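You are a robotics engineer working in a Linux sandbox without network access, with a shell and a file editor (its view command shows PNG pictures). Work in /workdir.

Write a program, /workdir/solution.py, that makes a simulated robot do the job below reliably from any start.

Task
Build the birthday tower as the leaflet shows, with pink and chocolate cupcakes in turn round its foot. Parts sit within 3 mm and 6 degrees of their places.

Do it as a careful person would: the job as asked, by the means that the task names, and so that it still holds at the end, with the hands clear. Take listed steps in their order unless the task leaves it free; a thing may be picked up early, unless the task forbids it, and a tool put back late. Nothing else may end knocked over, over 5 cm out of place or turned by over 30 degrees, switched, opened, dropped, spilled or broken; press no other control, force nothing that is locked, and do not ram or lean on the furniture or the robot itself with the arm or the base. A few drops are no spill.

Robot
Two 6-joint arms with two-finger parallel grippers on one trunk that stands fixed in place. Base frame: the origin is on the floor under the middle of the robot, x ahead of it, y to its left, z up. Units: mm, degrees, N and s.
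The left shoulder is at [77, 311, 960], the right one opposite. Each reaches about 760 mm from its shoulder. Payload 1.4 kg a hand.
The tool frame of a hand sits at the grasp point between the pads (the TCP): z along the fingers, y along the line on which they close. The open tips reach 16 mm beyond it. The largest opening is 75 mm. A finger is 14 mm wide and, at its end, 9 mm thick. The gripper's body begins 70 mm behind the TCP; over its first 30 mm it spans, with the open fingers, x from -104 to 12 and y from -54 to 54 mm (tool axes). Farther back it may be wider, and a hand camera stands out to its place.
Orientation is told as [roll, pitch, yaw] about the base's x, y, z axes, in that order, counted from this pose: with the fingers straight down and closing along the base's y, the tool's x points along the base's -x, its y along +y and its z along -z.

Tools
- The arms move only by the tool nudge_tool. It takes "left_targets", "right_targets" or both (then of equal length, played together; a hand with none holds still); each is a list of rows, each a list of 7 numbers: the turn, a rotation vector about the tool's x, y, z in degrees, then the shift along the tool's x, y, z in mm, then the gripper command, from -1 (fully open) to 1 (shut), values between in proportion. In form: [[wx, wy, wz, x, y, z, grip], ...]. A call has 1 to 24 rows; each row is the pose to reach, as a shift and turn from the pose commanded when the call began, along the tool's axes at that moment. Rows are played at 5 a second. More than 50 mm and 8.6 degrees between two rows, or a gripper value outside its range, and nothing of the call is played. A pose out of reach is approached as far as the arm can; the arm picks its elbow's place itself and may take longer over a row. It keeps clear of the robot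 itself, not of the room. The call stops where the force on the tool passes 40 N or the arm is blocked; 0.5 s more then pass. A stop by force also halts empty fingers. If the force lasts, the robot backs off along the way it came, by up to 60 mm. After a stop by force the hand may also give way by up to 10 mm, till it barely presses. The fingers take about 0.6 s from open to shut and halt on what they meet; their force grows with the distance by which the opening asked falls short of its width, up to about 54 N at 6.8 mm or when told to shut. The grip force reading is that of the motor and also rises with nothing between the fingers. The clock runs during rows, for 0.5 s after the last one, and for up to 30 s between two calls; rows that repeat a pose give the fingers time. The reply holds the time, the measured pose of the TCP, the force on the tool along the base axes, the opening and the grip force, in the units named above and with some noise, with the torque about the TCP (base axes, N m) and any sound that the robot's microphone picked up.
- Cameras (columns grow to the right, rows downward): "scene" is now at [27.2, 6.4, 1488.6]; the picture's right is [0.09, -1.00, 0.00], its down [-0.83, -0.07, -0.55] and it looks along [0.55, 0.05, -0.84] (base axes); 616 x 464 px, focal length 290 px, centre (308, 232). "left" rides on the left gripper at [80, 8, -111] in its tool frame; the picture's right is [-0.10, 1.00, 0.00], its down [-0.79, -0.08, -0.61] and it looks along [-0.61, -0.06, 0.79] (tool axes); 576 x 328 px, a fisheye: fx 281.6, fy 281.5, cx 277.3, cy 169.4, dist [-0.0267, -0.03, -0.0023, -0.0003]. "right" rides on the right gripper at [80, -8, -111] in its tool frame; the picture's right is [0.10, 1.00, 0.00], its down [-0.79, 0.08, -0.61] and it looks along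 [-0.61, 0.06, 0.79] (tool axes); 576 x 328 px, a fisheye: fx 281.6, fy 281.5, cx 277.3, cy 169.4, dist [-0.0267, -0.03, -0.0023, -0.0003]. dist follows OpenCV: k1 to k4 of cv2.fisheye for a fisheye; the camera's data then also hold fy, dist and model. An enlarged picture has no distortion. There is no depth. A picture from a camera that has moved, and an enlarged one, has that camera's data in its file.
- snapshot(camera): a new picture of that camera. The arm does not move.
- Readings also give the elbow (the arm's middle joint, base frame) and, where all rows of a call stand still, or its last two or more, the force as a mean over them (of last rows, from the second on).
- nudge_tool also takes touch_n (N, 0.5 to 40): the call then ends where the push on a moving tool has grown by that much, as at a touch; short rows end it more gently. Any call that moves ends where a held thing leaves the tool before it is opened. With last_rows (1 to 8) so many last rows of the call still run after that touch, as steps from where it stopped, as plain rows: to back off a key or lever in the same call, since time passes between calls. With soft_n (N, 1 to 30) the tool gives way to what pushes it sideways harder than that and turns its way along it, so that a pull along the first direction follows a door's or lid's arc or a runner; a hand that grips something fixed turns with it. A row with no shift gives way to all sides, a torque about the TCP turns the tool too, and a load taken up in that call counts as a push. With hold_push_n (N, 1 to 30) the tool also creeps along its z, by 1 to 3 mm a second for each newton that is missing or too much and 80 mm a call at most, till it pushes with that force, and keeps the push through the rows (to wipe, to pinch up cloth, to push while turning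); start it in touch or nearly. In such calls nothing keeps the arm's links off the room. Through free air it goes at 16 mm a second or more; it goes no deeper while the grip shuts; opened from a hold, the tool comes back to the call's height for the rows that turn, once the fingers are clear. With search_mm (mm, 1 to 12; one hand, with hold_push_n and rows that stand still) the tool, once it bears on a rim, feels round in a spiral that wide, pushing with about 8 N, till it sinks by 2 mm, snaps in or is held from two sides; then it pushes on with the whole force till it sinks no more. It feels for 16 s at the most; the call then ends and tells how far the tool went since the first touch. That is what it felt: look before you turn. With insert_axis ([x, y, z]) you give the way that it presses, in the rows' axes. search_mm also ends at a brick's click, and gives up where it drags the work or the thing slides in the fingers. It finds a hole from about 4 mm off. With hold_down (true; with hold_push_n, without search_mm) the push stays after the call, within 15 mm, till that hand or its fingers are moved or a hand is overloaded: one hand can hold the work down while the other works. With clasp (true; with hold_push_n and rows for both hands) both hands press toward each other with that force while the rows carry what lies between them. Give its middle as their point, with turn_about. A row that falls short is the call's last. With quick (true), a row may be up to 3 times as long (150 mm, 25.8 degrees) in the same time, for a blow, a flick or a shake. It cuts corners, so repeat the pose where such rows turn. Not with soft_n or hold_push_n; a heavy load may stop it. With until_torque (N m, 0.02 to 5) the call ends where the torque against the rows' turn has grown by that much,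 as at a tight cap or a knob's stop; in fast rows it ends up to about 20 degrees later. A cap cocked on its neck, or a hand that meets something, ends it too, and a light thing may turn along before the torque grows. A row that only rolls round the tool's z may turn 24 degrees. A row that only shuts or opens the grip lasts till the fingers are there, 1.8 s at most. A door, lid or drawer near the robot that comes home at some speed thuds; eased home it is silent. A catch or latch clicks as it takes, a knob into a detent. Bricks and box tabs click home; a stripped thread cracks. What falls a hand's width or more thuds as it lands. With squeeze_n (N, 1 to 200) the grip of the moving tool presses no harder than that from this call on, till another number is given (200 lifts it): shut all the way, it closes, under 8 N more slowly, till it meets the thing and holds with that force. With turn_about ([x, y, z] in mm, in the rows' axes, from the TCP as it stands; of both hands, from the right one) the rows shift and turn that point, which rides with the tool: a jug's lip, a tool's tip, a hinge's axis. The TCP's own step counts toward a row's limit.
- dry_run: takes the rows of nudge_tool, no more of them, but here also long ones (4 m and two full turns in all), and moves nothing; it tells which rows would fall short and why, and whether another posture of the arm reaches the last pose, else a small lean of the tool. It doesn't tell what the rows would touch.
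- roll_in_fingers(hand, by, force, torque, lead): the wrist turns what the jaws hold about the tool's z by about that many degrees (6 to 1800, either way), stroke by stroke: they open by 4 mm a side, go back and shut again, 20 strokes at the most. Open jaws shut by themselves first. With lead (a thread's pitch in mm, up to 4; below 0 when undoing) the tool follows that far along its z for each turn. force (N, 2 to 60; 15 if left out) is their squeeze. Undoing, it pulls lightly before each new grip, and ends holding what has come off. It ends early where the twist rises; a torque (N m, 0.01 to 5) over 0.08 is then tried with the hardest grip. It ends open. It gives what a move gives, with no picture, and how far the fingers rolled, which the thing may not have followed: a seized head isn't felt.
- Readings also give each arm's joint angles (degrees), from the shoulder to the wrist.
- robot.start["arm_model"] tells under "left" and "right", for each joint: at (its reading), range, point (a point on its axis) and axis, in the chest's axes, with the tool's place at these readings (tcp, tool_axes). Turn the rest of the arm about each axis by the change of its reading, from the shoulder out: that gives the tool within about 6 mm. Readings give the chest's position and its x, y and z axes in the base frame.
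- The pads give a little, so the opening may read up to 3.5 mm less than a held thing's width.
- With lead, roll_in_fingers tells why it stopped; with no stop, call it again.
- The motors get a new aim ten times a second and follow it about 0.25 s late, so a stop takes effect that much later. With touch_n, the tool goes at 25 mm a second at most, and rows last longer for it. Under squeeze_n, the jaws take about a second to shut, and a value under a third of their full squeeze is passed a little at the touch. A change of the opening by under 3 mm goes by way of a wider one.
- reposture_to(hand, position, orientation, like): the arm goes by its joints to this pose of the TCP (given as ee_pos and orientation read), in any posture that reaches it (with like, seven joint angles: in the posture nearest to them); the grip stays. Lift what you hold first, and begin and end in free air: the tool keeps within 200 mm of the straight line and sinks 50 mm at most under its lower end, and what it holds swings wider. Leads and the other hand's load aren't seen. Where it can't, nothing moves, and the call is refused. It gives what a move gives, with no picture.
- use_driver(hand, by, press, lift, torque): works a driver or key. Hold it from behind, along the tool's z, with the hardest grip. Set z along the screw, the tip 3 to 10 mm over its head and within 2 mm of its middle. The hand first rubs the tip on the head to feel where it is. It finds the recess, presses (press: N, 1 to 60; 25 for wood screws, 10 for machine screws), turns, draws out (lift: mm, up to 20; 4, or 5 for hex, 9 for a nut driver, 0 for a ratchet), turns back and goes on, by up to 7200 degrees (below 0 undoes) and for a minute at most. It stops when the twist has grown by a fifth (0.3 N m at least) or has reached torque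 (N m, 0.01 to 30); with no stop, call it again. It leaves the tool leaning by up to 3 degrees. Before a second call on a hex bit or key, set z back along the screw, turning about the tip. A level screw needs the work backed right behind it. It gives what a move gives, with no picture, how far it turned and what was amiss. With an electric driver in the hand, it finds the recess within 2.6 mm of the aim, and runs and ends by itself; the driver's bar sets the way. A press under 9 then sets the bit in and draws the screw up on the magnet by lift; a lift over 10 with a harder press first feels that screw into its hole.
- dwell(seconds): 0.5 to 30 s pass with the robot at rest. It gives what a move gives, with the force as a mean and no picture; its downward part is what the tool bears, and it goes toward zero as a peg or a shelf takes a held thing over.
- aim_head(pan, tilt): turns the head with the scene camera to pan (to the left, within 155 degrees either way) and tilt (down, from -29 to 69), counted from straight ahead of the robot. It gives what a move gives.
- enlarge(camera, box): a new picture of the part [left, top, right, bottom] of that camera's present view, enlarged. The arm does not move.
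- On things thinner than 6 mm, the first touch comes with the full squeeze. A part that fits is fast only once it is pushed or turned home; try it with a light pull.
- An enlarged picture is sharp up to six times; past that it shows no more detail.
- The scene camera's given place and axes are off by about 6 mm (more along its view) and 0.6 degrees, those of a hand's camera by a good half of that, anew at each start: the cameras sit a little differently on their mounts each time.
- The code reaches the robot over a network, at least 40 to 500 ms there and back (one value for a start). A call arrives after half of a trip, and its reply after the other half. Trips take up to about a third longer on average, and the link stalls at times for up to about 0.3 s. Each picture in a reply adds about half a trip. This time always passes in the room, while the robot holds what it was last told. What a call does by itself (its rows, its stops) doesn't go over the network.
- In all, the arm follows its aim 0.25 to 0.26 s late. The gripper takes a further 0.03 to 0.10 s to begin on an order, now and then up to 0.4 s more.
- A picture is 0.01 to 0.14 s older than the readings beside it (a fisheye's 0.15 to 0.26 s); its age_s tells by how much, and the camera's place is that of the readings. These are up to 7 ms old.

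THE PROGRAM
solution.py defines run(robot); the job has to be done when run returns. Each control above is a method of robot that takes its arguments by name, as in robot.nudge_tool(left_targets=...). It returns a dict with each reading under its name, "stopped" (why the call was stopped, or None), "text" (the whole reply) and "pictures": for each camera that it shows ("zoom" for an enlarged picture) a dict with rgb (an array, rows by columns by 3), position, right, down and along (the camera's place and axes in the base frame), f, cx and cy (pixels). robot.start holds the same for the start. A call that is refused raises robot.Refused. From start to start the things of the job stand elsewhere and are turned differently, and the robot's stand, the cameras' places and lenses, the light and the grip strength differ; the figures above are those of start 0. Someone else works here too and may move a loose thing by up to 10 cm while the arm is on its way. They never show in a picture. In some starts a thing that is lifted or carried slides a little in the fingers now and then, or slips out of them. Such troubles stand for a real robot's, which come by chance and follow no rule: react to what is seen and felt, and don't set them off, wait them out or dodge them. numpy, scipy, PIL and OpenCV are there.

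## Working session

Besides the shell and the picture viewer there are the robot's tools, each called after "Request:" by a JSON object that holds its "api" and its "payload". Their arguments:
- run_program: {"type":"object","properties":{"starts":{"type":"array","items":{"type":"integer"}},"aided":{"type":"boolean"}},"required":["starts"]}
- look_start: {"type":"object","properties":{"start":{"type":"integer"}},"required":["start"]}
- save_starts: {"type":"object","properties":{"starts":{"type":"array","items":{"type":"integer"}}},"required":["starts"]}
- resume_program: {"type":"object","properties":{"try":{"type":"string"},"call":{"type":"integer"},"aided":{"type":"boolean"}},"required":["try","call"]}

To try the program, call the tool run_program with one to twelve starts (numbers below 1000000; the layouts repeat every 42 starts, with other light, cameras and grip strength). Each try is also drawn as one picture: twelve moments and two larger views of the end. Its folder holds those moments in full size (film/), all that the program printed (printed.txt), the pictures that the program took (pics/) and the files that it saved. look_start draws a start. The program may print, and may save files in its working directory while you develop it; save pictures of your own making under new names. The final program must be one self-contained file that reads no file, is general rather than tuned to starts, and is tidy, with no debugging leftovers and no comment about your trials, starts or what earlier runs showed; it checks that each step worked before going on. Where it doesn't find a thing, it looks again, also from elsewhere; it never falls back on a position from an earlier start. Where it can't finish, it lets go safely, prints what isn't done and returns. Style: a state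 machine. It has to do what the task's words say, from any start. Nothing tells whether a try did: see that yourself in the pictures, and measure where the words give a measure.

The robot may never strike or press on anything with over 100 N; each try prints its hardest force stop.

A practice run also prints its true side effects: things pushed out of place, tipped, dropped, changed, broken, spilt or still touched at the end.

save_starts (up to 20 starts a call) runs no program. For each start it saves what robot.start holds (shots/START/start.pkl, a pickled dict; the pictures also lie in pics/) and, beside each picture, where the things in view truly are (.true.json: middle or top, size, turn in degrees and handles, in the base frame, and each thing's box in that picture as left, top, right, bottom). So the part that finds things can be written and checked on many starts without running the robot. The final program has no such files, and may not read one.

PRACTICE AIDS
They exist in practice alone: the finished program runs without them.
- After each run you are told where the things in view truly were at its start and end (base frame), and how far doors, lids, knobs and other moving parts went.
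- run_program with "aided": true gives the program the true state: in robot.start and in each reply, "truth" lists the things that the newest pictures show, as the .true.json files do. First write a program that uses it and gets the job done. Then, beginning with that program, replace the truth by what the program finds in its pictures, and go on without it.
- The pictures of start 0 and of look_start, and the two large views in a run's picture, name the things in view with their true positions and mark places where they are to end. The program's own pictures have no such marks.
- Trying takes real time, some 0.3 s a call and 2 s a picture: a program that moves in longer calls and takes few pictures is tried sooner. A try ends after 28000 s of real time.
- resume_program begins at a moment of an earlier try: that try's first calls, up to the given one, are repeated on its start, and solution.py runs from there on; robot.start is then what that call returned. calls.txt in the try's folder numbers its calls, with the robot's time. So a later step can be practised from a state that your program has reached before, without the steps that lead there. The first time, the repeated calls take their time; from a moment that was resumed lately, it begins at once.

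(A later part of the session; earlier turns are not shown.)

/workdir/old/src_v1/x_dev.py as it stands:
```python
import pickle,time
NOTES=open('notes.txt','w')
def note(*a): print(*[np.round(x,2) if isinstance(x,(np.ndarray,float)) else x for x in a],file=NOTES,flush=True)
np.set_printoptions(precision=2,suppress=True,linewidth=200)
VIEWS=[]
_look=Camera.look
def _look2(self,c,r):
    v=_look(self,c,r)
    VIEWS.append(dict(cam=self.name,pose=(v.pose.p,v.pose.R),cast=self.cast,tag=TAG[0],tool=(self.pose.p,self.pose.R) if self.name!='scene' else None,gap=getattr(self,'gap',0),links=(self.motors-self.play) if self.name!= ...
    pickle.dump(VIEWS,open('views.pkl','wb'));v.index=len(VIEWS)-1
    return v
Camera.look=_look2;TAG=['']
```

```bash
cd /workdir; ls; wc -l src/*.py; cat mk.sh; ls runs | tail -20
```

```text
__pycache__
dev.py
devlib.py
ed.py
fit0.py
fitm.py
geo.py
mk.sh
mont.py
old
pics
runs
shots
solution.py
src
start0
t1.py
t2.py
t3.py
tmp
   172 src/a_geom.py
   184 src/b_view.py
    74 src/base0.py
   256 src/c_models.py
   272 src/d_robot.py
    65 src/e_find.py
   286 src/f_space.py
   694 src/g_job.py
    18 src/x_cal.py
    94 src/x_dev.py
    60 src/x_exp1.py
    14 src/x_exp2.py
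    42 src/x_fric.py
     6 src/x_skip.py
     2 src/x_t.py
  2239 total
cd /workdir && cat src/[a-k]_*.py src/x_dev.py $1 > solution.py && python -m py_compile solution.py && python -m pyflakes solution.py 2>/dev/null | grep -v -e redefinition -e experiment
043_start13
043_start17
043_start18
043_start19
043_start2
043_start42
043_start45
043_start46
043_start48
043_start9
044_start42
044_start43
044_start44
044_start45
044_start46
044_start47
044_start48
044_start49
044_start51
044_start55
```

```bash
cd /workdir; cat src/c_models.py src/d_robot.py
```

```text
# ---------------------------------------------------------------- the things

TABLE = 740.0
DECK = 762.0            # top of the stand, and of the rack
STAND_RADIUS = 127.2
RINGS = 98.0 * radial(np.arange(8) * 45)        # odd ones are in line with the pegs
PEGS = 45.25 * radial(45 + np.arange(4) * 90)
PEG_HEIGHT = 16.0
PILLAR_HEIGHT = 95.0
PLATE_RADIUS, PLATE_THICKNESS = 74.9, 4.3
CAKE_WEIGHT = 3.5
RISER = 785.0           # where the cake's plate rests at first
COUNTER = 900.0         # top of the higher table on the left
ROSETTES = 28.2 * radial(45 + np.arange(4) * 90)
ROSETTE_HEIGHT = 67.0
ORIGIN = np.zeros(3)


def arc(style, centre, radius, height, angles):
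    """A level circle's edge at the given bearings; inward is toward its middle."""
    out = radial(angles).reshape(-1, 3)
    return style, centre + out * radius + UP * height, np.cross(UP, out), -out


def flanks(style, eye, centre, lower, upper, count):
    """Both side edges of a cone that runs between two (radius, height) pairs."""
    (r0, z0), (r1, z1) = lower, upper
    sight = eye - centre
    facing = (r0 + (r1 - r0) * (sight[2] - z0) / (z1 - z0)) / max(norm(sight[:2]), 1)
    out = radial(bearing(sight) + np.degrees(np.arccos(np.clip(facing, -1, 1))) * np.repeat([-1, 1], count))
    share = np.tile((np.arange(count) + 0.5) / count, 2)[:, None]
    along = out * (r1 - r0) + UP * (z1 - z0)
    return style, centre + out * r0 + UP * z0 + along * share, along / norm(along[0]), -out


def facing(eye, half, count):
    """Bearings on the side of a circle that is turned to the eye."""
    return bearing(eye) + np.linspace(-half, half, count)


def band(style, eye, radius, height, inward, count, half=55):
    """The near side of a level circle, as an edge whose inward is up (+1) or down (-1)."""
    _, points, along, _ = arc(style, ORIGIN, radius, height, facing(eye, half, count))
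    return style, points, along, np.tile(UP * inward, (count, 1))


def silhouette(style, eye, profile, angles):
    """The outline of a rounded solid given by (radius, height) circles; angle 0 is its top."""
    radii, heights = np.array(profile, float).T
    side, a = np.cross(UP, radial(bearing(eye))), np.radians(angles)[:, None]
    points = UP * heights.mean() + 0 * a
    for _ in range(2):
        sight = (eye - points) / norm(eye - points, axis=1)[:, None]
        top = np.cross(sight, side)
        out = top * np.cos(a) + np.cross(top, sight) * np.sin(a)
        best = (norm(out[:, :2], axis=1)[:, None] * radii + out[:, 2:] * heights).argmax(1)
        points = radial(bearing(out)) * radii[best, None] + UP * heights[best, None]
    return style, points, np.cross(out, sight), -out


def stand_model(eye):
    lit = 'light', 1, 'cool', 0
    angles = np.arange(0, 360, 3.0)
    toward = radial(angles) @ eye
    edges = [arc(('blue', 1, 'blue', 0), ORIGIN, STAND_RADIUS, -0.3, angles[toward < 118]),
             arc(('blue', 1, 'blue', 0), ORIGIN, STAND_RADIUS, -2.3, angles[toward > 132])]
    angles = np.arange(0, 360, 10.0)
    for ring in RINGS:
        toward = radial(angles) @ (eye - ring)
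        edges += [arc(lit, ring, 24.0, 5.2, angles[toward - 23 > 0.3 * eye[2]]),
                  arc(lit, ring, 19.3, 0.0, angles[18 - toward > 0.3 * eye[2]])]
    for peg in PEGS:
        edges += [flanks(('light', -1, 'cool', 0), eye, peg, (4.3, 1), (4.3, 11.5), 7),
                  arc(lit, peg, 2.35, PEG_HEIGHT, bearing(eye - peg) + np.linspace(-80, 80, 7))]
    return edges


def pillar_model(eye):
    side = 'yellow', 1, 'any', 0.4
    edges = [flanks(side, eye, ORIGIN, (9, 14), (9, 82), 14),
             flanks(side, eye, ORIGIN, (10.4, 0.5), (10.4, 6), 2),
             flanks(side, eye, ORIGIN, (10.4, 89), (10.4, 94), 2)]
    for height, outward in ((0, -1), (PILLAR_HEIGHT, 1)):
        if (eye[2] - height) * outward > 0.15 * norm(eye):
            edges += [arc(('light', 0, 'any', 0.2), ORIGIN, 10.45, height, facing(eye, 165, 18)),
                      arc(('light', -1, 'any', 0.2), ORIGIN, 6.0, height, facing(eye, 120, 9))]
        else:
            edges.append(band(('yellow', 1, 'warm', 0.25), eye, 10.45, height, -outward, 12))
    return edges


def candle_model(eye):
    stripe, holder = ('blue', 1, 'blue', 0.15), ('yellow', -1, 'white', 0.25)
    heights = 9.0 + 7.0 * np.arange(8) + 0.34 * (-1) ** np.arange(8)
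    edges = [flanks(('blue', 1, 'cool', 0.2), eye, ORIGIN, (3.7, low), (3.7, low + 5.5), 3) for low in heights[::2]]
    edges += [band(stripe, eye, 3.7, heights[k], (-1) ** k, 5) for k in range(7)]
    return edges + [flanks(holder, eye, ORIGIN, (7.1, 2), (7.1, 8), 3), band(('light', 0, 'any', 0.25), eye, 7.05, 0, 1, 5)]


def wrapper(style, eye, count):
    return [flanks(style, eye, ORIGIN, (17.9, 1), (22.8, 21.5), count), band(style, eye, 17.3, 0, 1, 2 * count)]


def pink_model(eye):
    return wrapper(('blue', 0, 'any', 0.6), eye, 4) + [
        band(('blue', -1, 'warm', 0.35), eye, 22.9, 23.1, 1, 26, 95),
        silhouette(('rosy', 1, 'pink', 1.3), eye, [(18.4, 33.3), (17, 40.8), (9.8, 48.7)], np.arange(0, 360, 13.0))]


def chocolate_model(eye):
    return wrapper(('light', -1, 'dark', 0.45), eye, 6) + [
        band(('light', 1, 'dark', 0.5), eye, 22.8, 24.0, 1, 8),
        silhouette(('light', -1, 'dark', 1.0), eye, [(22.9, 23.5), (20.8, 28.7), (16.5, 41), (8.2, 49.6)],
                   np.arange(-100, 101, 8.0))]


def cake_model(eye):
    rim, half = ('light', 0, 'any', 0.2), np.degrees(np.arccos(PLATE_RADIUS / norm(eye[:2]).clip(80)))
    far = bearing(eye) + np.linspace(half, 360 - half, 50)
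    edges = [band(rim, eye, PLATE_RADIUS, 0, 1, 50, half),
             flanks(('yellow', 1, 'any', 0.3), eye, ORIGIN, (49.6, 20), (49.6, 40), 8)]
    if eye[2] < 0:
        edges += [flanks(('light', -1, 'any', 0.3), eye, peg, (4.3, -1), (4.3, -6), 4) for peg in PEGS]
        edges += [arc(rim, ORIGIN, PLATE_RADIUS, 0, far)]
    else:
        edges += shaded(lambda _: [arc(rim, ORIGIN, PLATE_RADIUS, PLATE_THICKNESS, far)], [0, 0, 56, 5, 62])(eye)
        edges += [band(('rosy', 1, 'pink', 0.8), eye, 53.9, 7.4, 1, 16, 0.9 * half)]
    if eye[2] < 90:
        return edges + [band(rim, eye, PLATE_RADIUS, PLATE_THICKNESS, -1, 50, half),
                        flanks(('light', -1, 'dark', 0.4), eye, ORIGIN, (50.5, 53), (50.2, 58), 4)]
    edges += [silhouette(('light', -1, 'dark', 0.4), eye, [(50.2, 59.5), (48, 62.7)], np.arange(-85, 86, 6.0))]
    for rosette in ROSETTES:
        edges += [arc(('rosy', 1, 'pink', 0.6), rosette, 10.5, 64.4, np.arange(0, 360, 24)),
                  arc(('light', -1, 'any', 0.3), rosette, 3.85, ROSETTE_HEIGHT, np.arange(0, 360, 30))]
    return edges


def gripped(model, held, squash=1):
    """A part's model in the frame of the tool that holds it, narrowed by the squeeze of the fingers."""
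    scale = np.array([1, squash, 1])
    return lambda eye: [(style, (held @ points) * scale, along @ held.R.T, inward @ held.R.T)
                        for style, points, along, inward in model(held.inv() @ (eye / scale))]


def shaded(model, cylinders):
    """A model without the points that upright cylinders (x, y, radius, bottom, top) hide."""
    cylinders = np.reshape(cylinders, (-1, 5))

    def in_sight(eye, points):
        way, offset = (eye - points)[:, None], points[:, None, :2] - cylinders[:, :2]
        ends = np.sort(np.clip((cylinders[:, 3:] - points[:, None, 2:]) / way[..., 2:], 0, 1))
        nearest = -(offset * way[..., :2]).sum(-1) / (way[..., :2] ** 2).sum(-1)
        offset += np.clip(nearest, ends[..., 0], ends[..., 1])[..., None] * way[..., :2]
        return ((norm(offset, axis=-1) > cylinders[:, 2] + 1) | (ends[..., 0] == ends[..., 1])).all(1)

    return lambda eye: [(style, *(array[seen] for array in edge))
                        for style, *edge in model(eye) for seen in [in_sight(eye, edge[0])]]


def sunk(model):
    """A model without the edge of its foot, which a ring hides."""
    return lambda eye: [edge for edge in model(eye) if edge[1][:, 2].max() > 0]


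def fingers_model(gap):
    """The outline of both fingertips in the tool's frame, as the hand's camera sees it."""
    def model(_):
        edges, share = [], np.linspace(0.1, 0.9, 8)[:, None]
        for side in (-1, 1):
            corners = FINGERTIP * [1, side, 1] + [0, side * gap / 2, 0]
            for start, end in zip(corners, corners[1:]):
                points = start + share * (end - start)
                along = np.tile((end - start) / norm(end - start), (len(share), 1))
                edges.append((('light', -1, 'dark', 0), points, along, corners.mean(0) - points))
        return edges
    return model


FINGERTIP = np.array([[-11.0, -0.4, 3.7], [-2.0, -0.2, 14.7], [5.0, 0.3, 16.7], [5.0, 3.7, 16.7], [5.0, 6.5, 0.7]])
FINGER_HULL = np.array([[7, -1, 18], [7, 6, 18], [-7, -1, 18], [7, 35, -48], [-95, -1, -48], [7, -1, -70]])


@dataclass(eq=False)
class Kind:
    """A sort of part, round about its z axis, with its origin where it bears on its seat."""
    name: str
    hand: str
    model: object
    bodies: list            # (radius, bottom, top) of the cylinders that enclose it
    colour: str
    marks: np.ndarray       # points that show its colour
    rest: float             # the height at which it stands at first
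    seats: np.ndarray       # its places on the stand, or on the cake
    plunge: float           # how far it sinks into a seat
    waist: float            # the height at which it is gripped
    width: float
    squeeze: float
    pitch: float = 0.0      # the lean of the hand that suits it best
    fallen: tuple = None    # the tilt of its axis and the height of its origin when it lies on its side
    soft: bool = False

    @property
    def pinch(self):
        """The opening asked for in gripping it; a soft thing is never squeezed narrower than this."""
        return 0.76 * self.width * self.soft

    @property
    def lying(self):
        """Its pose on its side, with the middle of its colour over the origin."""
        turn = rot([0, self.fallen[0], 0])
        return Pose([-(turn @ self.marks.mean(0))[0], 0, self.fallen[1]], turn)

    @property
    def gaps(self):
        """The opening of the fingers when they hold it, and when they are clear of it."""
        return self.width - 7 * self.soft, self.width + 13

    @property
    def radius(self):
        return max(body[0] for body in self.bodies)

    @property
    def height(self):
        return self.bodies[-1][2]

    @property
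    def middle(self):
        return UP * self.height / 2

    @property
    def lift(self):
        """How far it is raised from its place before it is carried off."""
        return self.height + 8 if self.soft else self.plunge + 12

    def hull(self, pose):
        return pose @ np.concatenate([radius * radial(np.arange(0, 360, 30)) + UP * height
                                      for radius, *ends in self.bodies for height in ends])


ICING = np.r_[9 * radial(np.arange(0, 360, 60)) + UP * 39, [UP * 45]]
PILLAR = Kind('pillar', 'right', pillar_model, [(10.5, 0, PILLAR_HEIGHT)], 'gold', np.outer(np.arange(6, 70, 9), UP),
              rest=DECK, seats=PEGS, plunge=PEG_HEIGHT, waist=66, width=18, squeeze=30, pitch=30, fallen=(90, 10.45))
PINK = Kind('pink cupcake', 'left', pink_model, [(19, 0, 9), (23, 9, 31), (18, 31, 43), (11, 43, 51)], 'pink', ICING,
            rest=TABLE + 4, seats=RINGS[::2], plunge=5.2, waist=22, width=45.3, squeeze=4, pitch=25,
            fallen=(76.6, 16.8), soft=True)
CHOCOLATE = replace(PINK, name='chocolate cupcake', model=chocolate_model, colour='brown',
                    marks=np.r_[ICING, ICING - UP * 15], seats=RINGS[1::2])
CAKE = Kind('cake', 'right', cake_model, [(50, -9, 0), (PLATE_RADIUS, 0, 4), (57, 4, 11), (53, 11, 62), (39, 62, 67)],
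            'brown', 45 * radial(np.arange(0, 360, 30)) + UP * 60,
            rest=RISER, seats=UP[None] * PILLAR_HEIGHT, plunge=9, waist=2, width=PLATE_THICKNESS, squeeze=200)
CANDLE = Kind('candle', 'right', candle_model, [(2, -17, 0), (7, 0, 9), (4, 9, 66)], 'blue', np.outer(np.arange(6, 56, 3.6), UP),
              rest=DECK, seats=ROSETTES + UP * ROSETTE_HEIGHT, plunge=17, waist=40, width=8, squeeze=20, pitch=32,
              fallen=(94, 7.7))
STEPS = [PILLAR, PINK, CHOCOLATE, CAKE, CANDLE]


# ---------------------------------------------------------------- cameras and arms

class Setback(Exception):
    """A step didn't work as planned; it may be tried again."""


class Gauge:
    """A Kalman filter over the errors of the joints, shoulders and camera mounts, and the stand's place."""

    JOINTS = {'left': slice(0, 6), 'right': slice(18, 24)}
    SHOULDERS = {'left': slice(6, 12), 'right': slice(24, 30)}
    MOUNTS = {'left': slice(12, 18), 'right': slice(30, 36), 'scene': slice(36, 42)}
    STAND = slice(42, 45)
    JOINT_SCATTER = 0.08

    def __init__(self):
        arm = [1.5, 1.5, 1.5, 3, 3, 3] + [5, 4, 3, 0.4, 0.7, 0.01] + [2.2, 2.2, 6, 0.3, 0.3, 0.3]
        self.spread = np.diag(np.square(arm + arm + [5, 5, 9, 0.6, 0.6, 0.6] + [100, 100, 45]))
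        self.state = np.zeros(len(self.spread))

    def stand(self, state=None):
        x, y, yaw = (self.state if state is None else state)[self.STAND]
        return upright(x, y, DECK, yaw)

    def shift_stand(self, pose, doubt):
        self.state[self.STAND] = [*pose.p[:2], pose.yaw]
        self.spread[self.STAND, self.STAND] += np.eye(3) * doubt ** 2

    def learn(self, misfit, information, joints=None):
        """Takes in one sighting; misfit(state) is the step from the expected pose to the seen one."""
        state = self.state
        for _ in range(3):
            miss = misfit(state)
            slope = np.array([miss - misfit(state + d) for d in np.eye(len(state)) * 1e-3]).T / 1e-3
            noise = np.linalg.inv(information + np.eye(6) * 1e-4) + np.diag([0.2] * 3 + [0.05] * 3) ** 2
            if joints:
                noise += slope[:, joints] @ slope[:, joints].T * self.JOINT_SCATTER ** 2
            gain = self.spread @ slope.T @ np.linalg.inv(slope @ self.spread @ slope.T + noise)
            state = self.state + gain @ (miss + slope @ (state - self.state))
        self.state, self.spread = state, self.spread - gain @ slope @ self.spread
        if joints:
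            self.spread[joints, joints] += np.eye(6) * 0.02 ** 2


class Camera:
    NARROWEST = 110     # pixels that an enlarged picture spans at the least

    def __init__(self, robot, gauge, name, picture):
        self.robot, self.gauge, self.name = robot, gauge, name
        self.lens, self.cast = picture, colour_cast(picture)
        self.mount = camera_pose(picture)

    def eye(self, state=None):
        errors = (self.gauge.state if state is None else state)[Gauge.MOUNTS[self.name]]
        return self.mount @ Pose().moved(errors)

    def look(self, centres, radius):
        """An enlarged view of the balls of this radius round the given points."""
        points = np.reshape(centres, (-1, 1, 3)) + radius * np.r_[np.eye(3), -np.eye(3)]
        pixels = to_pixels(self.lens, self.eye().inv() @ points.reshape(-1, 3))
        frame = np.array(self.lens['rgb'].shape[1::-1])
        low, high = np.clip([pixels.min(0), pixels.max(0)], 0, frame)
        size = np.minimum(np.clip((high - low).max(), self.NARROWEST, 420), frame)
        corner = np.clip((low + high - size) / 2, 0, frame - size)
        reply = self.robot.enlarge(camera=self.name, box=[int(v) for v in (*corner, *(corner + size))])
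        return View(reply['pictures']['zoom'], self.eye(), self.cast)

    def panorama(self):
        """The whole table in one sharp view, stitched from enlargements of evened brightness."""
        tile = np.array(self.lens['rgb'].shape[1::-1]) // 4
        corner = (to_pixels(self.lens, self.eye().inv() @ [480, -30, TABLE + 30]) - tile * [1.5, 1]).astype(int)
        boxes = [np.r_[corner + tile * [i, j], corner + tile * [i + 1, j + 1]] for j in range(2) for i in range(3)]
        pictures = [self.robot.enlarge(camera=self.name, box=box.tolist())['pictures']['zoom'] for box in boxes]
        tiles = [picture['rgb'].astype(np.float32) + 1 for picture in pictures]
        for k in (0, 2, 3, 4, 5):
            seam = tiles[k - 3][-1] / tiles[k][0] if k > 2 else tiles[1][:, -(k > 0)] / tiles[k][:, -(k == 0)]
            tiles[k] *= np.median(seam)
        rgb = np.vstack([np.hstack(tiles[:3]), np.hstack(tiles[3:])])
        return View({**pictures[0], 'rgb': rgb}, self.eye(), self.cast)

    def learn_stand(self, sighting):
        seen = sighting.outline.view.pose.inv() @ sighting.pose
        self.gauge.learn(lambda state: self.gauge.stand(state).step_to(self.eye(state) @ seen),
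                         sighting.information, Gauge.JOINTS.get(self.name))


class Arm(Camera):
    """An arm with its camera. Poses are true ones: joint errors and friction are made up for."""

    FRICTION = np.array([0.24, 0.72, 0.62, 0.5, 0.45, 0.33])    # degrees that a moving joint trails
    BACKLASH = np.array([0.13, 0.05, 0.05, 0.07, 0.03, 0.07])
    GIVE = np.degrees(1e-3 / np.array([80.0, 80, 80, 10, 10, 10]))    # degrees per N mm
    OPENING = 75.0
    NARROWEST = 300

    def __init__(self, robot, gauge, name):
        super().__init__(robot, gauge, name, robot.start['pictures'][name])
        self.kinematics = Kinematics(robot.start['arm_model'][name], np.array(robot.start['chest position']))
        self.base = self.kinematics.base
        self.motors, self.play, self.sag, self.friction = None, np.zeros(6), np.zeros(6), self.FRICTION
        self.grip, self.load, self.calibrated = -1.0, None, False
        self.shunned = []       # poses at which something went wrong
        self.read(robot.start)
        self.command = self.reading
        self.mount = self.reading.inv() @ self.mount

    def read(self, reply):
        turn = Rotation.from_euler('xyz', reply[self.name + '_orientation'], degrees=True).as_matrix()
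        self.reading = Pose(reply[self.name + '_ee_pos'], turn @ FINGERS_DOWN)
        self.gap, self.squeeze = reply[self.name + '_finger_gap'], reply[self.name + '_grasp_force']
        motors = self.kinematics.joints(self.reading)
        if self.motors is not None:
            self.play = np.clip(self.play + motors - self.motors, -self.BACKLASH, self.BACKLASH)
        self.motors = motors

    def joints(self, state=None):
        return self.motors - self.play + (self.gauge.state if state is None else state)[Gauge.JOINTS[self.name]]

    def shoulder(self, state=None):
        """The slight displacement of the whole arm."""
        errors = (self.gauge.state if state is None else state)[Gauge.SHOULDERS[self.name]]
        return Pose(self.base).moved(errors) @ Pose(-self.base)

    def solve(self, p, R):
        back = self.shoulder().inv()
        return self.kinematics.solve(back @ p, back.R @ R)

    @property
    def pose(self):
        return self.shoulder() @ self.kinematics.tool(self.joints())

    def eye(self, state=None):
        return self.shoulder(state) @ self.kinematics.tool(self.joints(state)) @ super().eye(state)

    def look(self, centres, radius):
        view = super().look(centres, radius)
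        for side in (-1, 1):
            view.cover(self.pose @ ((FINGER_HULL + [0, self.gap / 2, 0]) * [1, side, 1]))
        return view

    def learn_fingers(self):
        """Finds where the camera sits from the open fingertips; False if they don't stand out."""
        model, tool = fingers_model(self.gap), self.pose
        view = super().look(tool @ [[0, -40, 10], [0, 40, 10]], 18)
        outline = Outline(view, model, tool)
        shifts = (grid(9, 1) + UP * np.arange(-18, 19, 3)[:, None, None]).reshape(-1, 3) @ view.pose.R.T
        guess = tool + shifts[outline.match(tool @ outline.points + shifts[:, None], 3).argmax()]
        sighting = Sighting(view, model, guess, [5, 5, 9, 0.3, 0.3, 0.3], (6, 4, 3), tool)
        if sighting.share < 0.6:
            return False
        seen = view.pose.inv() @ sighting.pose
        self.gauge.learn(lambda state: tool.step_to(tool @ Camera.eye(self, state) @ seen), sighting.information)
        return True

    def droop(self, joints):
        """How far the joints must be led to bear the carried load, which is (weight, place in the tool)."""
        if self.load is None:
            return np.zeros(6)
        tool, points, axes = self.kinematics.chain(joints)
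        return self.GIVE * (np.cross(axes, tool @ self.load[1] - points) @ UP) * self.load[0]

    def send(self, aims):
        """Plays a list of commanded joint angles, in rows short enough for the robot."""
        poses, last = [], self.command
        for aim in aims:
            step = last.step_to(self.kinematics.tool(aim))
            count = int(max(norm(step[:3]) / 48, norm(step[3:]) / 8.3)) + 1
            poses += [last.moved(step * (k + 1) / count) for k in range(count)]
            last = poses[-1]
        for first in range(0, len(poses), 24):
            batch = poses[first:first + 24]
            moves = [self.command.inv() @ pose for pose in batch]
            rows = [[*map(float, rotvec(m.R)), *map(float, m.p), float(self.grip)] for m in moves]
            self.command = batch[-1]
            trouble = self.play_rows(rows)
            if trouble:
                raise Setback(f'the {self.name} arm was held up: {trouble}')

    def play_rows(self, rows, **options):
        """Returns what kept the arm from following the rows, if anything did."""
        reply = self.robot.nudge_tool(**{self.name + '_targets': rows}, **options)
        self.read(reply)
        miss = self.kinematics.tool(self.motors + self.droop(self.motors)).step_to(self.command)
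        trouble = reply['stopped'] or (norm(miss[:3]) > 45 or norm(miss[3:]) > 12) and 'out of reach'
        if trouble:
            note('trouble', trouble, miss, len(rows), self.motors)
            self.sag = np.zeros(6)
        if reply['stopped'] or 'out of reach' in reply['text']:
            self.command = self.reading
        return trouble

    def follow(self, path, free=True):
        """Runs through true joint angles, leading each joint by its friction the way it moves."""
        start = self.joints()
        anchor, way, aims = start.copy(), np.zeros(6), []
        short = np.abs(np.subtract(path, start)).max(0) < 1.5
        self.friction = np.where(short, self.friction, (2 * self.friction + self.FRICTION) / 3)
        for index, joints in enumerate(path):
            ahead = path[min(index + 1, len(path) - 1)]
            moving = abs(ahead - anchor) > 0.06
            way[moving], anchor[moving] = np.sign(ahead - anchor)[moving], ahead[moving]
            lead = self.sag + self.droop(joints)
            if not index:
                aims.append(self.motors + lead + 0.8 * self.friction * way)
            travel = joints - start - self.play + (self.BACKLASH + self.friction) * way
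            aims.append(self.motors + lead + travel * abs(way))
        self.send(aims)
        if free:
            lag = abs(way) * (aims[-1] - self.motors - lead - self.friction * way)
            self.sag += np.where(short, 0.3, 0.5) * lag
            self.friction = np.clip(self.friction + 0.3 * short * lag * way, 0.3 * self.FRICTION, 1.5 * self.FRICTION)

    def move(self, *goals, speed=180.0, free=True):
        """Goes through these poses in straight, eased moves."""
        path, start = [], self.pose
        for goal in goals:
            step = start.step_to(goal)
            seconds = max(norm(step[:3]) / speed, norm(step[3:]) / 28)
            if seconds > 0.004 or goal is goals[-1]:
                ticks = np.linspace(0, 1, int(5 * seconds) + 3)[1:]
                joints, room = self.solve(*between(start, goal, ticks ** 2 * (3 - 2 * ticks)))
                if room.min() < -8:
                    raise Setback(f'the {self.name} arm cannot reach there')
                path, start = path + list(joints), goal
        self.follow(path, free)

    def settle(self, goal, point=ORIGIN, tolerance=0.8):
        """Brings a point of the tool to its goal, moving the few joints that do it most surely."""
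        goal, weights = self.shoulder().inv() @ goal, np.array([1, 1, 0.6, 0.7, 0.7, 0.4])
        for patience in 1.12 ** np.arange(10):
            joints = self.joints()
            tool, points, axes = self.kinematics.chain(joints)
            miss = weights * np.r_[goal @ point - tool @ point, tool.step_to(goal)[3:]]
            if norm(miss[:3]) < tolerance * patience and norm(miss[3:]) < patience:
                return
            slope = weights[:, None] * np.c_[np.radians(np.cross(axes, tool @ point - points)), axes].T
            scatter = np.full(6, 0.1)
            scatter[2] = 0.12 / np.sin(np.radians(np.clip(joints[2] - Kinematics.STRAIGHT, 15, 90))) ** 2
            options = []
            for subset in range(1, 64):
                used = slope * (subset >> np.arange(6) & 1)
                turn = np.linalg.lstsq(used, miss, rcond=None)[0]
                cost = ((miss - used @ turn) ** 2).sum() + ((scatter * used) ** 2).sum() + 0.05 * turn @ turn
                options.append((cost, turn))
            turn = min(options, key=lambda option: option[0])[1]
            count = int(abs(turn).max() / 0.5) + 2
            self.follow(joints + turn * np.arange(1, count + 1)[:, None] / count)
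        raise Setback(f'the {self.name} hand does not come to rest in its place')

    def set_gap(self, gap, squeeze=200):
        self.grip = 1 - 2 * gap / self.OPENING
        self.play_rows([[0] * 6 + [self.grip]] * 2, squeeze_n=squeeze)

    def grips(self, kind):
        """Whether the shut fingers have a part of this kind between them."""
        if kind.soft:
            return self.gap < kind.width + 3 and (self.gap > kind.pinch + 1.5 or self.squeeze > 1.2)
        return -3.5 < self.gap - kind.width < 3

    def relax(self):
        """Stops pushing on whatever the hand bears against."""
        self.send([self.motors + self.sag + self.droop(self.joints())])

    def rehome(self, pose):
        """Goes to a pose in free air by an absolute command, from which later rows are counted."""
        joints = self.kinematics.joints(pose)
        angles = Rotation.from_matrix(pose.R @ FINGERS_DOWN).as_euler('xyz', degrees=True)
        self.read(self.robot.reposture_to(hand=self.name, position=pose.p.tolist(), orientation=angles.tolist(),
                                          like=np.insert(joints, 2, 0).tolist()))
        self.command, self.sag = pose, np.zeros(6)
```

```bash
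cd /workdir; sed -n 1,360p src/g_job.py
```

```text
# ---------------------------------------------------------------- the job

STANDOFF = 50.0         # an empty hand pauses this far back along its fingers
CAKE_STANDOFF = 72.0
HOVER = 12.0            # a carried part pauses this far over the mouth of its seat
SQUEEZE = -3.0          # the least merit that a grip may have when no better one is left
SECTOR = 62.0           # rings this far round from the arm's side of the stand are in easy reach


def backed(pose, distance=STANDOFF):
    return pose + -distance * pose.R[:, 2]


def withdrawn(tool, kind):
    """Where the open hand is clear of the part that it has set down."""
    return tool @ Pose([-25, 0, 0]) if kind is CAKE else backed(tool)


def levelled(tool):
    """The same tool pose with one finger straight over the other."""
    return Pose(tool.p, swing(tool.R[:, 1] * np.sign(tool.R[2, 1])) @ tool.R)


def pitch_on(held):
    """How far the fingers lean forward when the part that they hold like this is upright."""
    return np.degrees(np.arctan2(-held.R[0, 2], -held.R[2, 2]))


def holds(kind, fallen=False):
    """The ways to grip a part, as lists of tool poses in its frame that differ only in heading."""
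    if kind is CAKE:
        return [[Pose(UP * kind.waist, lean(heading, pitch, roll)) @ Pose([-66.5, 0, 0]) for heading in range(0, 360, 5)]
                for roll in (90, -90) for pitch in range(60, 86, 5)]
    depth = max(5 if kind.soft else 2, fallen * (17 - 0.9 * (kind.lying @ (UP * kind.waist))[2]))
    return [[Pose(UP * kind.waist, lean(heading, pitch)) @ Pose(-depth * UP) for heading in range(0, 360, 9)]
            for pitch in ([*range(50, 76, 5), *range(-55, -29, 5)] if fallen else range(20, 51, 5))]


def awkwardness(arm, tools):
    """Small costs for a hand twisted out of the arm's plane, a straight elbow, and a pose that has failed."""
    p, R = np.array([tool.p for tool in tools]), np.array([tool.R for tool in tools])
    headings = bearing(np.where(abs(R[:, 2:, 1]) > 0.7, R[..., 2], np.cross(R[..., 1], UP)))
    cost = 0.02 * abs(wrap(headings - bearing(p - arm.base))) + 0.1 * np.clip(65 - arm.solve(p, R)[0][:, 2], 0, 40)
    for failed in arm.shunned:
        cost += 2 * (norm(p - failed.p, axis=1) < 90) * (norm(rotvec(R @ failed.R.T), axis=1) < 12)
    return cost


class Job:
    """The state machine: each state is a method that returns the next one."""

    PATIENCE = 70       # states that may pass without another part being seated

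    def __init__(self, robot):
        self.robot, self.gauge, self.pans = robot, Gauge(), cycle((0, 10, -10))
        self.arms = {name: Arm(robot, self.gauge, name) for name in ('left', 'right')}
        self.layout, self.scene, self.berth, self.parked = Layout(self.gauge), None, None, set()
        self.step, self.arm, self.turning = STEPS[0], None, None
        self.part = self.seat = self.hold = self.held = None
        self.aligned = 0    # how often the stand was turned to suit the cake
        self.strikes = 0    # setbacks with the part that is in the hand

    def run(self, state=None):
        state, most, idle = state or self.survey, 0, 0
        while state and idle < self.PATIENCE:
            try:
                mark(self, state)
                state = state()
            except (Setback, self.robot.Refused) as setback:
                print(f'Setback: {setback}.')
                note('SETBACK', setback)
                state = self.survey if state == self.recover else self.recover
            seated = len(self.layout.seated(*STEPS))
            most, idle = max(most, seated), 0 if seated > most else idle + 1
        self.finish()

    # ---- moves

    def travel(self, arm, goal):
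        balls = hand_balls(arm.gap)
        if self.held and arm is self.arm:
            balls = np.r_[balls, self.part.balls(self.held)]
        way, margin = route(arm, goal, balls, self.layout.airspace())
        self.parked.discard(arm)
        arm.move(*way, speed=70 if margin < 10 else 130 if self.held else 200)

    def park(self, *arms):
        for arm in arms:
            side = np.sign(arm.base[1])
            pose, laden = Pose([240, 540 * side, 1020], lean(45 * side, 15)), self.held and arm is self.arm
            if arm not in self.parked and not arm.load:
                if self.layout.fixtures:
                    self.travel(arm, pose)
                if not laden:
                    arm.rehome(pose)
                self.parked.add(arm)

    def use(self, name):
        self.park(*(arm for arm in self.arms.values() if arm.name != name))
        self.arm = self.arms[name]
        return self.arm

    def face(self, arm, centre, heading, pitch, height, distance):
        """Takes the hand to a clear pose like this one before a point; False if there is none."""
        side = np.sign(arm.base[1])
        poses = [Pose(centre * [1, 1, 0] + UP * (height + rise) - (distance + back) * radial(heading + twist),
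                      lean(heading + twist, pitch))
                 for twist in (0, 15 * side, 30 * side) for back in range(0, 180, 20) for rise in (0, 30, 60)]
        clear, room = assess(arm, np.array([pose.p for pose in poses]), np.array([pose.R for pose in poses]),
                             hand_balls(arm.gap), self.layout.blocks())
        fit = np.flatnonzero((clear > 40) & (room > 8))
        if len(fit):
            self.travel(arm, poses[fit[0]])
        return len(fit) > 0

    # ---- looks

    def missing(self, kind):
        """How many parts of a kind are neither seated, nor seen, nor in the hand."""
        return len(self.layout.vacant(kind)) - len(self.layout.loose(kind)) - bool(self.held and self.part.kind is kind)

    def find_loose(self, view, kind, upset):
        """Adds the missing parts that a view shows as they were laid out or, if need be, anywhere and anyhow."""
        layout, missing, fallen = self.layout, self.missing(kind), []
        places = WORKSPACE[norm((WORKSPACE - self.gauge.stand().p)[:, :2], axis=1) > STAND_RADIUS + 10]
        found = spot(view, kind, places + UP * kind.rest) if missing else []
        if missing and layout.fixtures and (upset or len(found) < missing):
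            if kind is CAKE:
                fallen = spot(view, kind, np.r_[layout.floor() + UP * kind.plunge, layout.seat(kind, 0).p + grid(20, 4)])
            else:
                fallen = spot(view, kind, layout.floor()) + spot(view, kind, layout.floor(), fallen=True)
            note('fallen', *[(round(s.share, 2), round(s.met.mean(), 2), s.pose.p.round().tolist(), round(s.pose.tilt)) for s in fallen])
            for sighting in fallen:
                sighting.share = min(sighting.share - 0.1, sighting.met.mean() + 0.1)
        note('survey', kind.name, missing, *[(round(s.share, 2), s.pose.p.round().tolist()) for s in found])
        for sighting in distinct(view, kind, [s for s in found + fallen if layout.is_new(s.pose @ kind.middle)])[:missing]:
            pose = sighting.pose if sighting in fallen else upright(*sighting.pose.p[:2], kind.rest, sighting.pose.yaw)
            layout.parts.append(Part(kind, pose, upset=sighting in fallen))

    def sight_stand(self, camera, view, reach=0, turns=(0,)):
        """Fits the stand near where it is believed to be, and learns from the fit."""
        guess, slack, model = self.gauge.stand(), [30, 30, 30, 6, 6, 10], self.layout.among_seated(stand_model)
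        self.layout.hide(view, self.layout.loose(*STEPS))
        guesses = sweep(view, model, guess, reach, 4, turns, 4) if reach else [guess]
        sighting = best_sighting(view, model, guesses, slack, (20, 14, 10, 8, 6, 4, 3) if reach else (10, 7, 5))
        sighting = Sighting(view, model, sighting.pose, slack)
        note('stand', camera.name, sighting.share, guess.step_to(sighting.pose))
        if sighting.share < 0.45:
            raise Setback('the stand is not where it was')
        camera.learn_stand(sighting)
        return sighting.pose

    def find_stand(self, view):
        """Finds the stand in the head's view, wherever it has got to."""
        known, doubt = self.gauge.stand(), 21 if self.layout.seated(*STEPS) else 45
        stand = spot_stand(view, self.layout.among_seated(stand_model), known.yaw, doubt)
        if not stand:
            raise Setback('the stand is not to be seen')
        note('survey stand', stand.share, known.step_to(stand.pose))
        if norm((stand.pose.p - known.p)[:2]) > 6 or abs(wrap(stand.pose.yaw - known.yaw)) > 2:
            self.gauge.shift_stand(stand.pose, 50)
        self.scene.learn_stand(stand)
        view.pose = self.scene.eye()

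    # ---- states

    def survey(self):
        """Finds the stand and the loose parts with the head's camera, and checks the seated ones."""
        layout = self.layout
        self.park(*self.arms.values())
        if not layout.fixtures:
            self.robot.aim_head(pan=next(self.pans), tilt=55)
            self.scene = Camera(self.robot, self.gauge, 'scene', self.robot.snapshot(camera='scene')['pictures']['scene'])
        view = self.scene.panorama()
        self.find_stand(view)
        if self.held:
            hide_arm(view, self.arm)
            view.cover(self.part.kind.hull(self.arm.pose @ self.held))
        layout.parts = [part for part in layout.parts if part.seat is None or not layout.is_gone(view, part)]
        upset = [kind for kind in STEPS if self.missing(kind) or any(part.upset for part in layout.loose(kind))]
        layout.parts = layout.seated(*STEPS)
        for kinds in ((PILLAR, CAKE, CANDLE), (PINK, CHOCOLATE)):
            layout.hide(view, layout.parts)
            for kind in kinds:
                self.find_loose(view, kind, kind in upset)
                if not layout.fixtures and self.missing(kind) and (self.strikes < 3 or not layout.loose(kind)):
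                    raise Setback(f'a {kind.name} is not to be seen')
        if not self.part and all(map(layout.loose, STEPS)):
            layout.note_fixtures(view, View(self.scene.lens, view.pose, self.scene.cast))
            note('counter', layout.fixtures['counter'])
            self.berth = layout.berth()
        if self.held:
            return self.carry
        if not self.arms['right'].calibrated:
            return self.calibrate
        return self.search if self.step and self.missing(self.step) else self.choose

    def calibrate(self):
        """Shows the stand to a hand's camera from several sides, and from over the hand's parts."""
        arm = self.use(next(name for name, arm in self.arms.items() if not arm.calibrated))
        centre, side = self.gauge.stand().p, np.sign(arm.base[1])
        parts = np.mean([part.pose.p for part in self.layout.parts if part.kind.hand == arm.name], 0)
        ahead, across = bearing(centre - arm.base), bearing(centre - parts)
        views = [(ahead, 20, 910, 60), (ahead - 45 * side, 35, 880, 60), (ahead + 40 * side, 30, 890, 60),
                 (ahead, 20, 860, 190), (across, 20, 910, 230)]
        for index, view in enumerate(views):
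            if self.face(arm, centre, *view):
                self.sight_stand(arm, arm.look(centre, 125), 24 if index else 48, (0,) if index else range(-6, 7, 3))
            if not index and not arm.learn_fingers():
                raise Setback(f'the {arm.name} fingertips do not stand out')
        arm.calibrated = True
        note(self.gauge.state)
        return self.survey if self.arms['right'].calibrated else self.calibrate

    def search(self):
        """Looks with the hands' cameras where the head cannot see; ends the job if no part is left to go on with."""
        kind, stand = self.step, self.gauge.stand().p
        for name in sorted(self.arms, key=lambda name: name != kind.hand):
            side = np.sign(self.arms[name].base[1])
            for centre in stand + [[110, 50 * side, 0], [200, 280 * side, 0], [0, 280 * side, 0]]:
                if self.missing(kind) and self.face(self.use(name), centre, bearing(centre - self.arm.base), 5, 960, 170):
                    view = self.arm.look(centre, 260)
                    self.layout.hide(view, self.layout.parts)
                    self.find_loose(view, kind, True)
        return self.choose if self.layout.loose(kind) else None

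    def choose(self):
        """Decides on the next move of the leaflet's steps; after each step all is looked over."""
        layout = self.layout
        kind = next((kind for kind in STEPS if layout.vacant(kind)), None)
        if kind is not self.step or kind and not layout.loose(kind):
            self.step = kind
            return self.survey
        if kind is None:
            return None
        self.turning = None if layout.strays(*STEPS) else self.plan_turn(kind)
        self.use('left' if self.turning else kind.hand)
        if self.turning:
            return self.turn
        self.plan_transfer(kind)
        return self.fetch_cake if kind is CAKE else self.fetch

    def ring_angles(self, rings):
        """How far round these rings lie from the side of the stand that faces the left arm."""
        stand = self.gauge.stand()
        return wrap(stand.yaw + bearing(rings) - bearing(self.arms['left'].base - stand.p))

    def plan_turn(self, kind):
        """The empty ring by which to move the stand and the angle to turn it by, if that is called for."""
        layout = self.layout
        rings = np.concatenate([flavour.seats[layout.vacant(flavour)] for flavour in (PINK, CHOCOLATE)])
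        angles = self.ring_angles(rings)
        handles = np.flatnonzero(abs(angles) <= SECTOR + 8)
        if not len(handles):
            return None
        if kind is PILLAR:
            if layout.seated(PILLAR) or norm(self.berth - self.gauge.stand().p) < 35:
                return None
            return rings[abs(angles).argmin()], 0.0
        wanted = self.ring_angles(kind.seats[layout.vacant(kind)])
        if len(rings) == 1 and layout.loose(CAKE):
            turns = [goal - angles[0] for goal in range(-45, 46, 5)]
            *worth, now = (plan[0] for plan in self.plan_cake(*turns, 0))
            eased = np.convolve(np.pad(worth, 2, 'wrap'), np.ones(5) / 5, 'valid') - 0.003 * np.abs(turns)
            self.aligned += 1
            if now < eased.max() - 0.7 * self.aligned or abs(angles[0]) > SECTOR:
                return rings[0], turns[eased.argmax()]
            return None
        if (abs(wanted) <= SECTOR).any() and len(handles) > 1:
            return None

        def worth(option):
            beyond = np.sort(np.maximum(abs(wrap(wanted + option[1])) - 47, 0))[:2]
            return -beyond.sum() - 0.5 * beyond[0] - 0.05 * abs(option[1])

        return max(((rings[handle], goal - angles[handle]) for handle in handles for goal in range(-60, 61, 5)), key=worth)

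    def turn(self):
        """Grips an empty ring and slides or turns the stand by it."""
        arm, (ring, angle), stand = self.arm, self.turning, self.gauge.stand()
        goal = upright(*self.berth, stand.yaw + angle)
        stages = [Pose(*stage) for stage in zip(*between(stand, goal, np.linspace(0, 1, int(abs(angle) / 12) + 2)))]
        options = [(twist, pitch) for twist in range(-40, 41, 10) for pitch in range(10, 41, 10)]
        grips = [Pose(ring + UP * 1.5, lean(bearing(-ring) + twist, pitch)) @ Pose([-3, 0, -16]) for twist, pitch in options]
        fixed = self.layout.surroundings()[1:]
        worth = np.minimum(
            merit(arm, [[stand @ grip + UP * 8, backed(stand @ grip)] for grip in grips], 62, self.layout.blocks()),
            merit(arm, [[stage @ grip for stage in stages] + [backed(goal @ grip)] for grip in grips], 62, fixed))
        best = (worth - np.abs(options) @ [0.02, 0.03] - awkwardness(arm, [stand @ grip for grip in grips]) / 2).argmax()
        note('turn', ring, angle, goal.p, options[best], worth[best])
        if worth[best] < SQUEEZE:
            raise Setback('the stand cannot be turned from here')
        grip = grips[best]
        arm.set_gap(62)
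        self.travel(arm, backed(stand @ grip))
        stand = self.sight_stand(arm, arm.look(stand.p, 125), 8)
        arm.move(stand @ grip + UP * 7, speed=70)
        arm.settle(stand @ grip, tolerance=1.5)
        arm.set_gap(0)
        note('ring gap', arm.gap)
        if abs(arm.gap - 48) > 4:
            raise Setback('the fingers missed the ring')
        grip = stand.inv() @ arm.pose
        try:
            ticks = np.linspace(0, 1, int(max(abs(angle) / 4, norm(goal.p - stand.p) / 8)) + 4)[1:]
            path = [Pose(*stage) @ grip for stage in zip(*between(stand, goal, ticks ** 2 * (3 - 2 * ticks)))]
            arm.follow([arm.solve(pose.p, pose.R)[0] for pose in path], free=False)
            arm.relax()
        finally:
            arm.set_gap(62)
            self.gauge.shift_stand(arm.pose @ grip.inv(), 10)
        note('lag', goal.step_to(self.gauge.stand()))
        arm.move(backed(arm.pose + UP * 10), speed=70)
        self.sight_stand(arm, arm.look(self.gauge.stand().p, 125), 40, range(-24, 25, 4))
        return self.choose

    def rate_places(self, kind, tools, blocks):
        """The merit and the cost of setting down a part with each of these tool poses."""
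        arm = self.arms[kind.hand]
        stations = [[tool, withdrawn(tool, kind), tool + UP * (kind.plunge + HOVER)] for tool in tools]
        worth, cost = merit(arm, stations, kind.gaps, blocks), awkwardness(arm, tools)
        if kind is CAKE:
            eye, stand = self.scene.eye().p, self.gauge.stand().p
            for point, weight in ((stand + CAKE.seats[0] + CAKE.middle, 0.1), (stand, 0.03)):
                cost += [weight * max(95 - forearm_gap(arm, tool, eye, point), 0) if fit > -10 else 0
                         for tool, fit in zip(tools, worth)]
        return worth, cost

    def plan_cake(self, *turns):
        """For each of these turns of the stand, the best grip on the cake: its worth, merit and pose."""
        arm, layout, stand = self.arms['right'], self.layout, self.gauge.stand()
        part, seat = layout.loose(CAKE)[0], Pose(stand.p + CAKE.seats[0])
        blocks, best, rated = layout.blocks(part), [(-np.inf,)] * len(turns), {}
        for family in holds(CAKE):
            picks, side = [part.pose @ hold for hold in family], np.sign(family[0].R[2, 1])
            dip = np.degrees(np.arcsin(-family[0].R[2, 2]))
            pick = merit(arm, [[tool, backed(tool, CAKE_STANDOFF), tool + UP * 60] for tool in picks], 15 + dip, blocks)
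            if side not in rated:
                rated[side] = np.array(self.rate_places(CAKE, [seat @ levelled(hold) for hold in family], blocks))
            cost = 0.15 * dip + awkwardness(arm, picks) / 2
            for index, quarter in product(range(len(turns)), range(4)):
                shift = round((stand.yaw + turns[index]) / 5) + 18 * quarter
                place, extra = np.roll(rated[side], -shift, 1)
                both = np.minimum(pick, place + 2)
                worth = np.minimum(both, 7) - cost - extra / 2
                if worth.max() > best[index][0]:
                    best[index] = worth.max(), both[worth.argmax()], family[worth.argmax()]
        return best

    def choose_seat(self, kind):
        """Pillars and candles go in from the far side; cupcakes leave empty rings to turn the stand by."""
        layout, seats = self.layout, self.layout.vacant(kind)
        for stray in layout.strays(kind):
            return min(seats, key=lambda seat: norm(layout.seat(kind, seat).p - stray.pose.p))
        if not kind.soft:
            return max(seats, key=lambda seat: norm(layout.seat(kind, seat).p - self.arm.base))
        angles = dict(zip(seats, abs(self.ring_angles(kind.seats[seats]))))
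        near = [seat for seat in seats if angles[seat] <= SECTOR] or seats
        return min(near, key=lambda seat: (((seat + 1) % 4 in seats) + ((seat - 1) % 4 in seats), angles[seat]))
```

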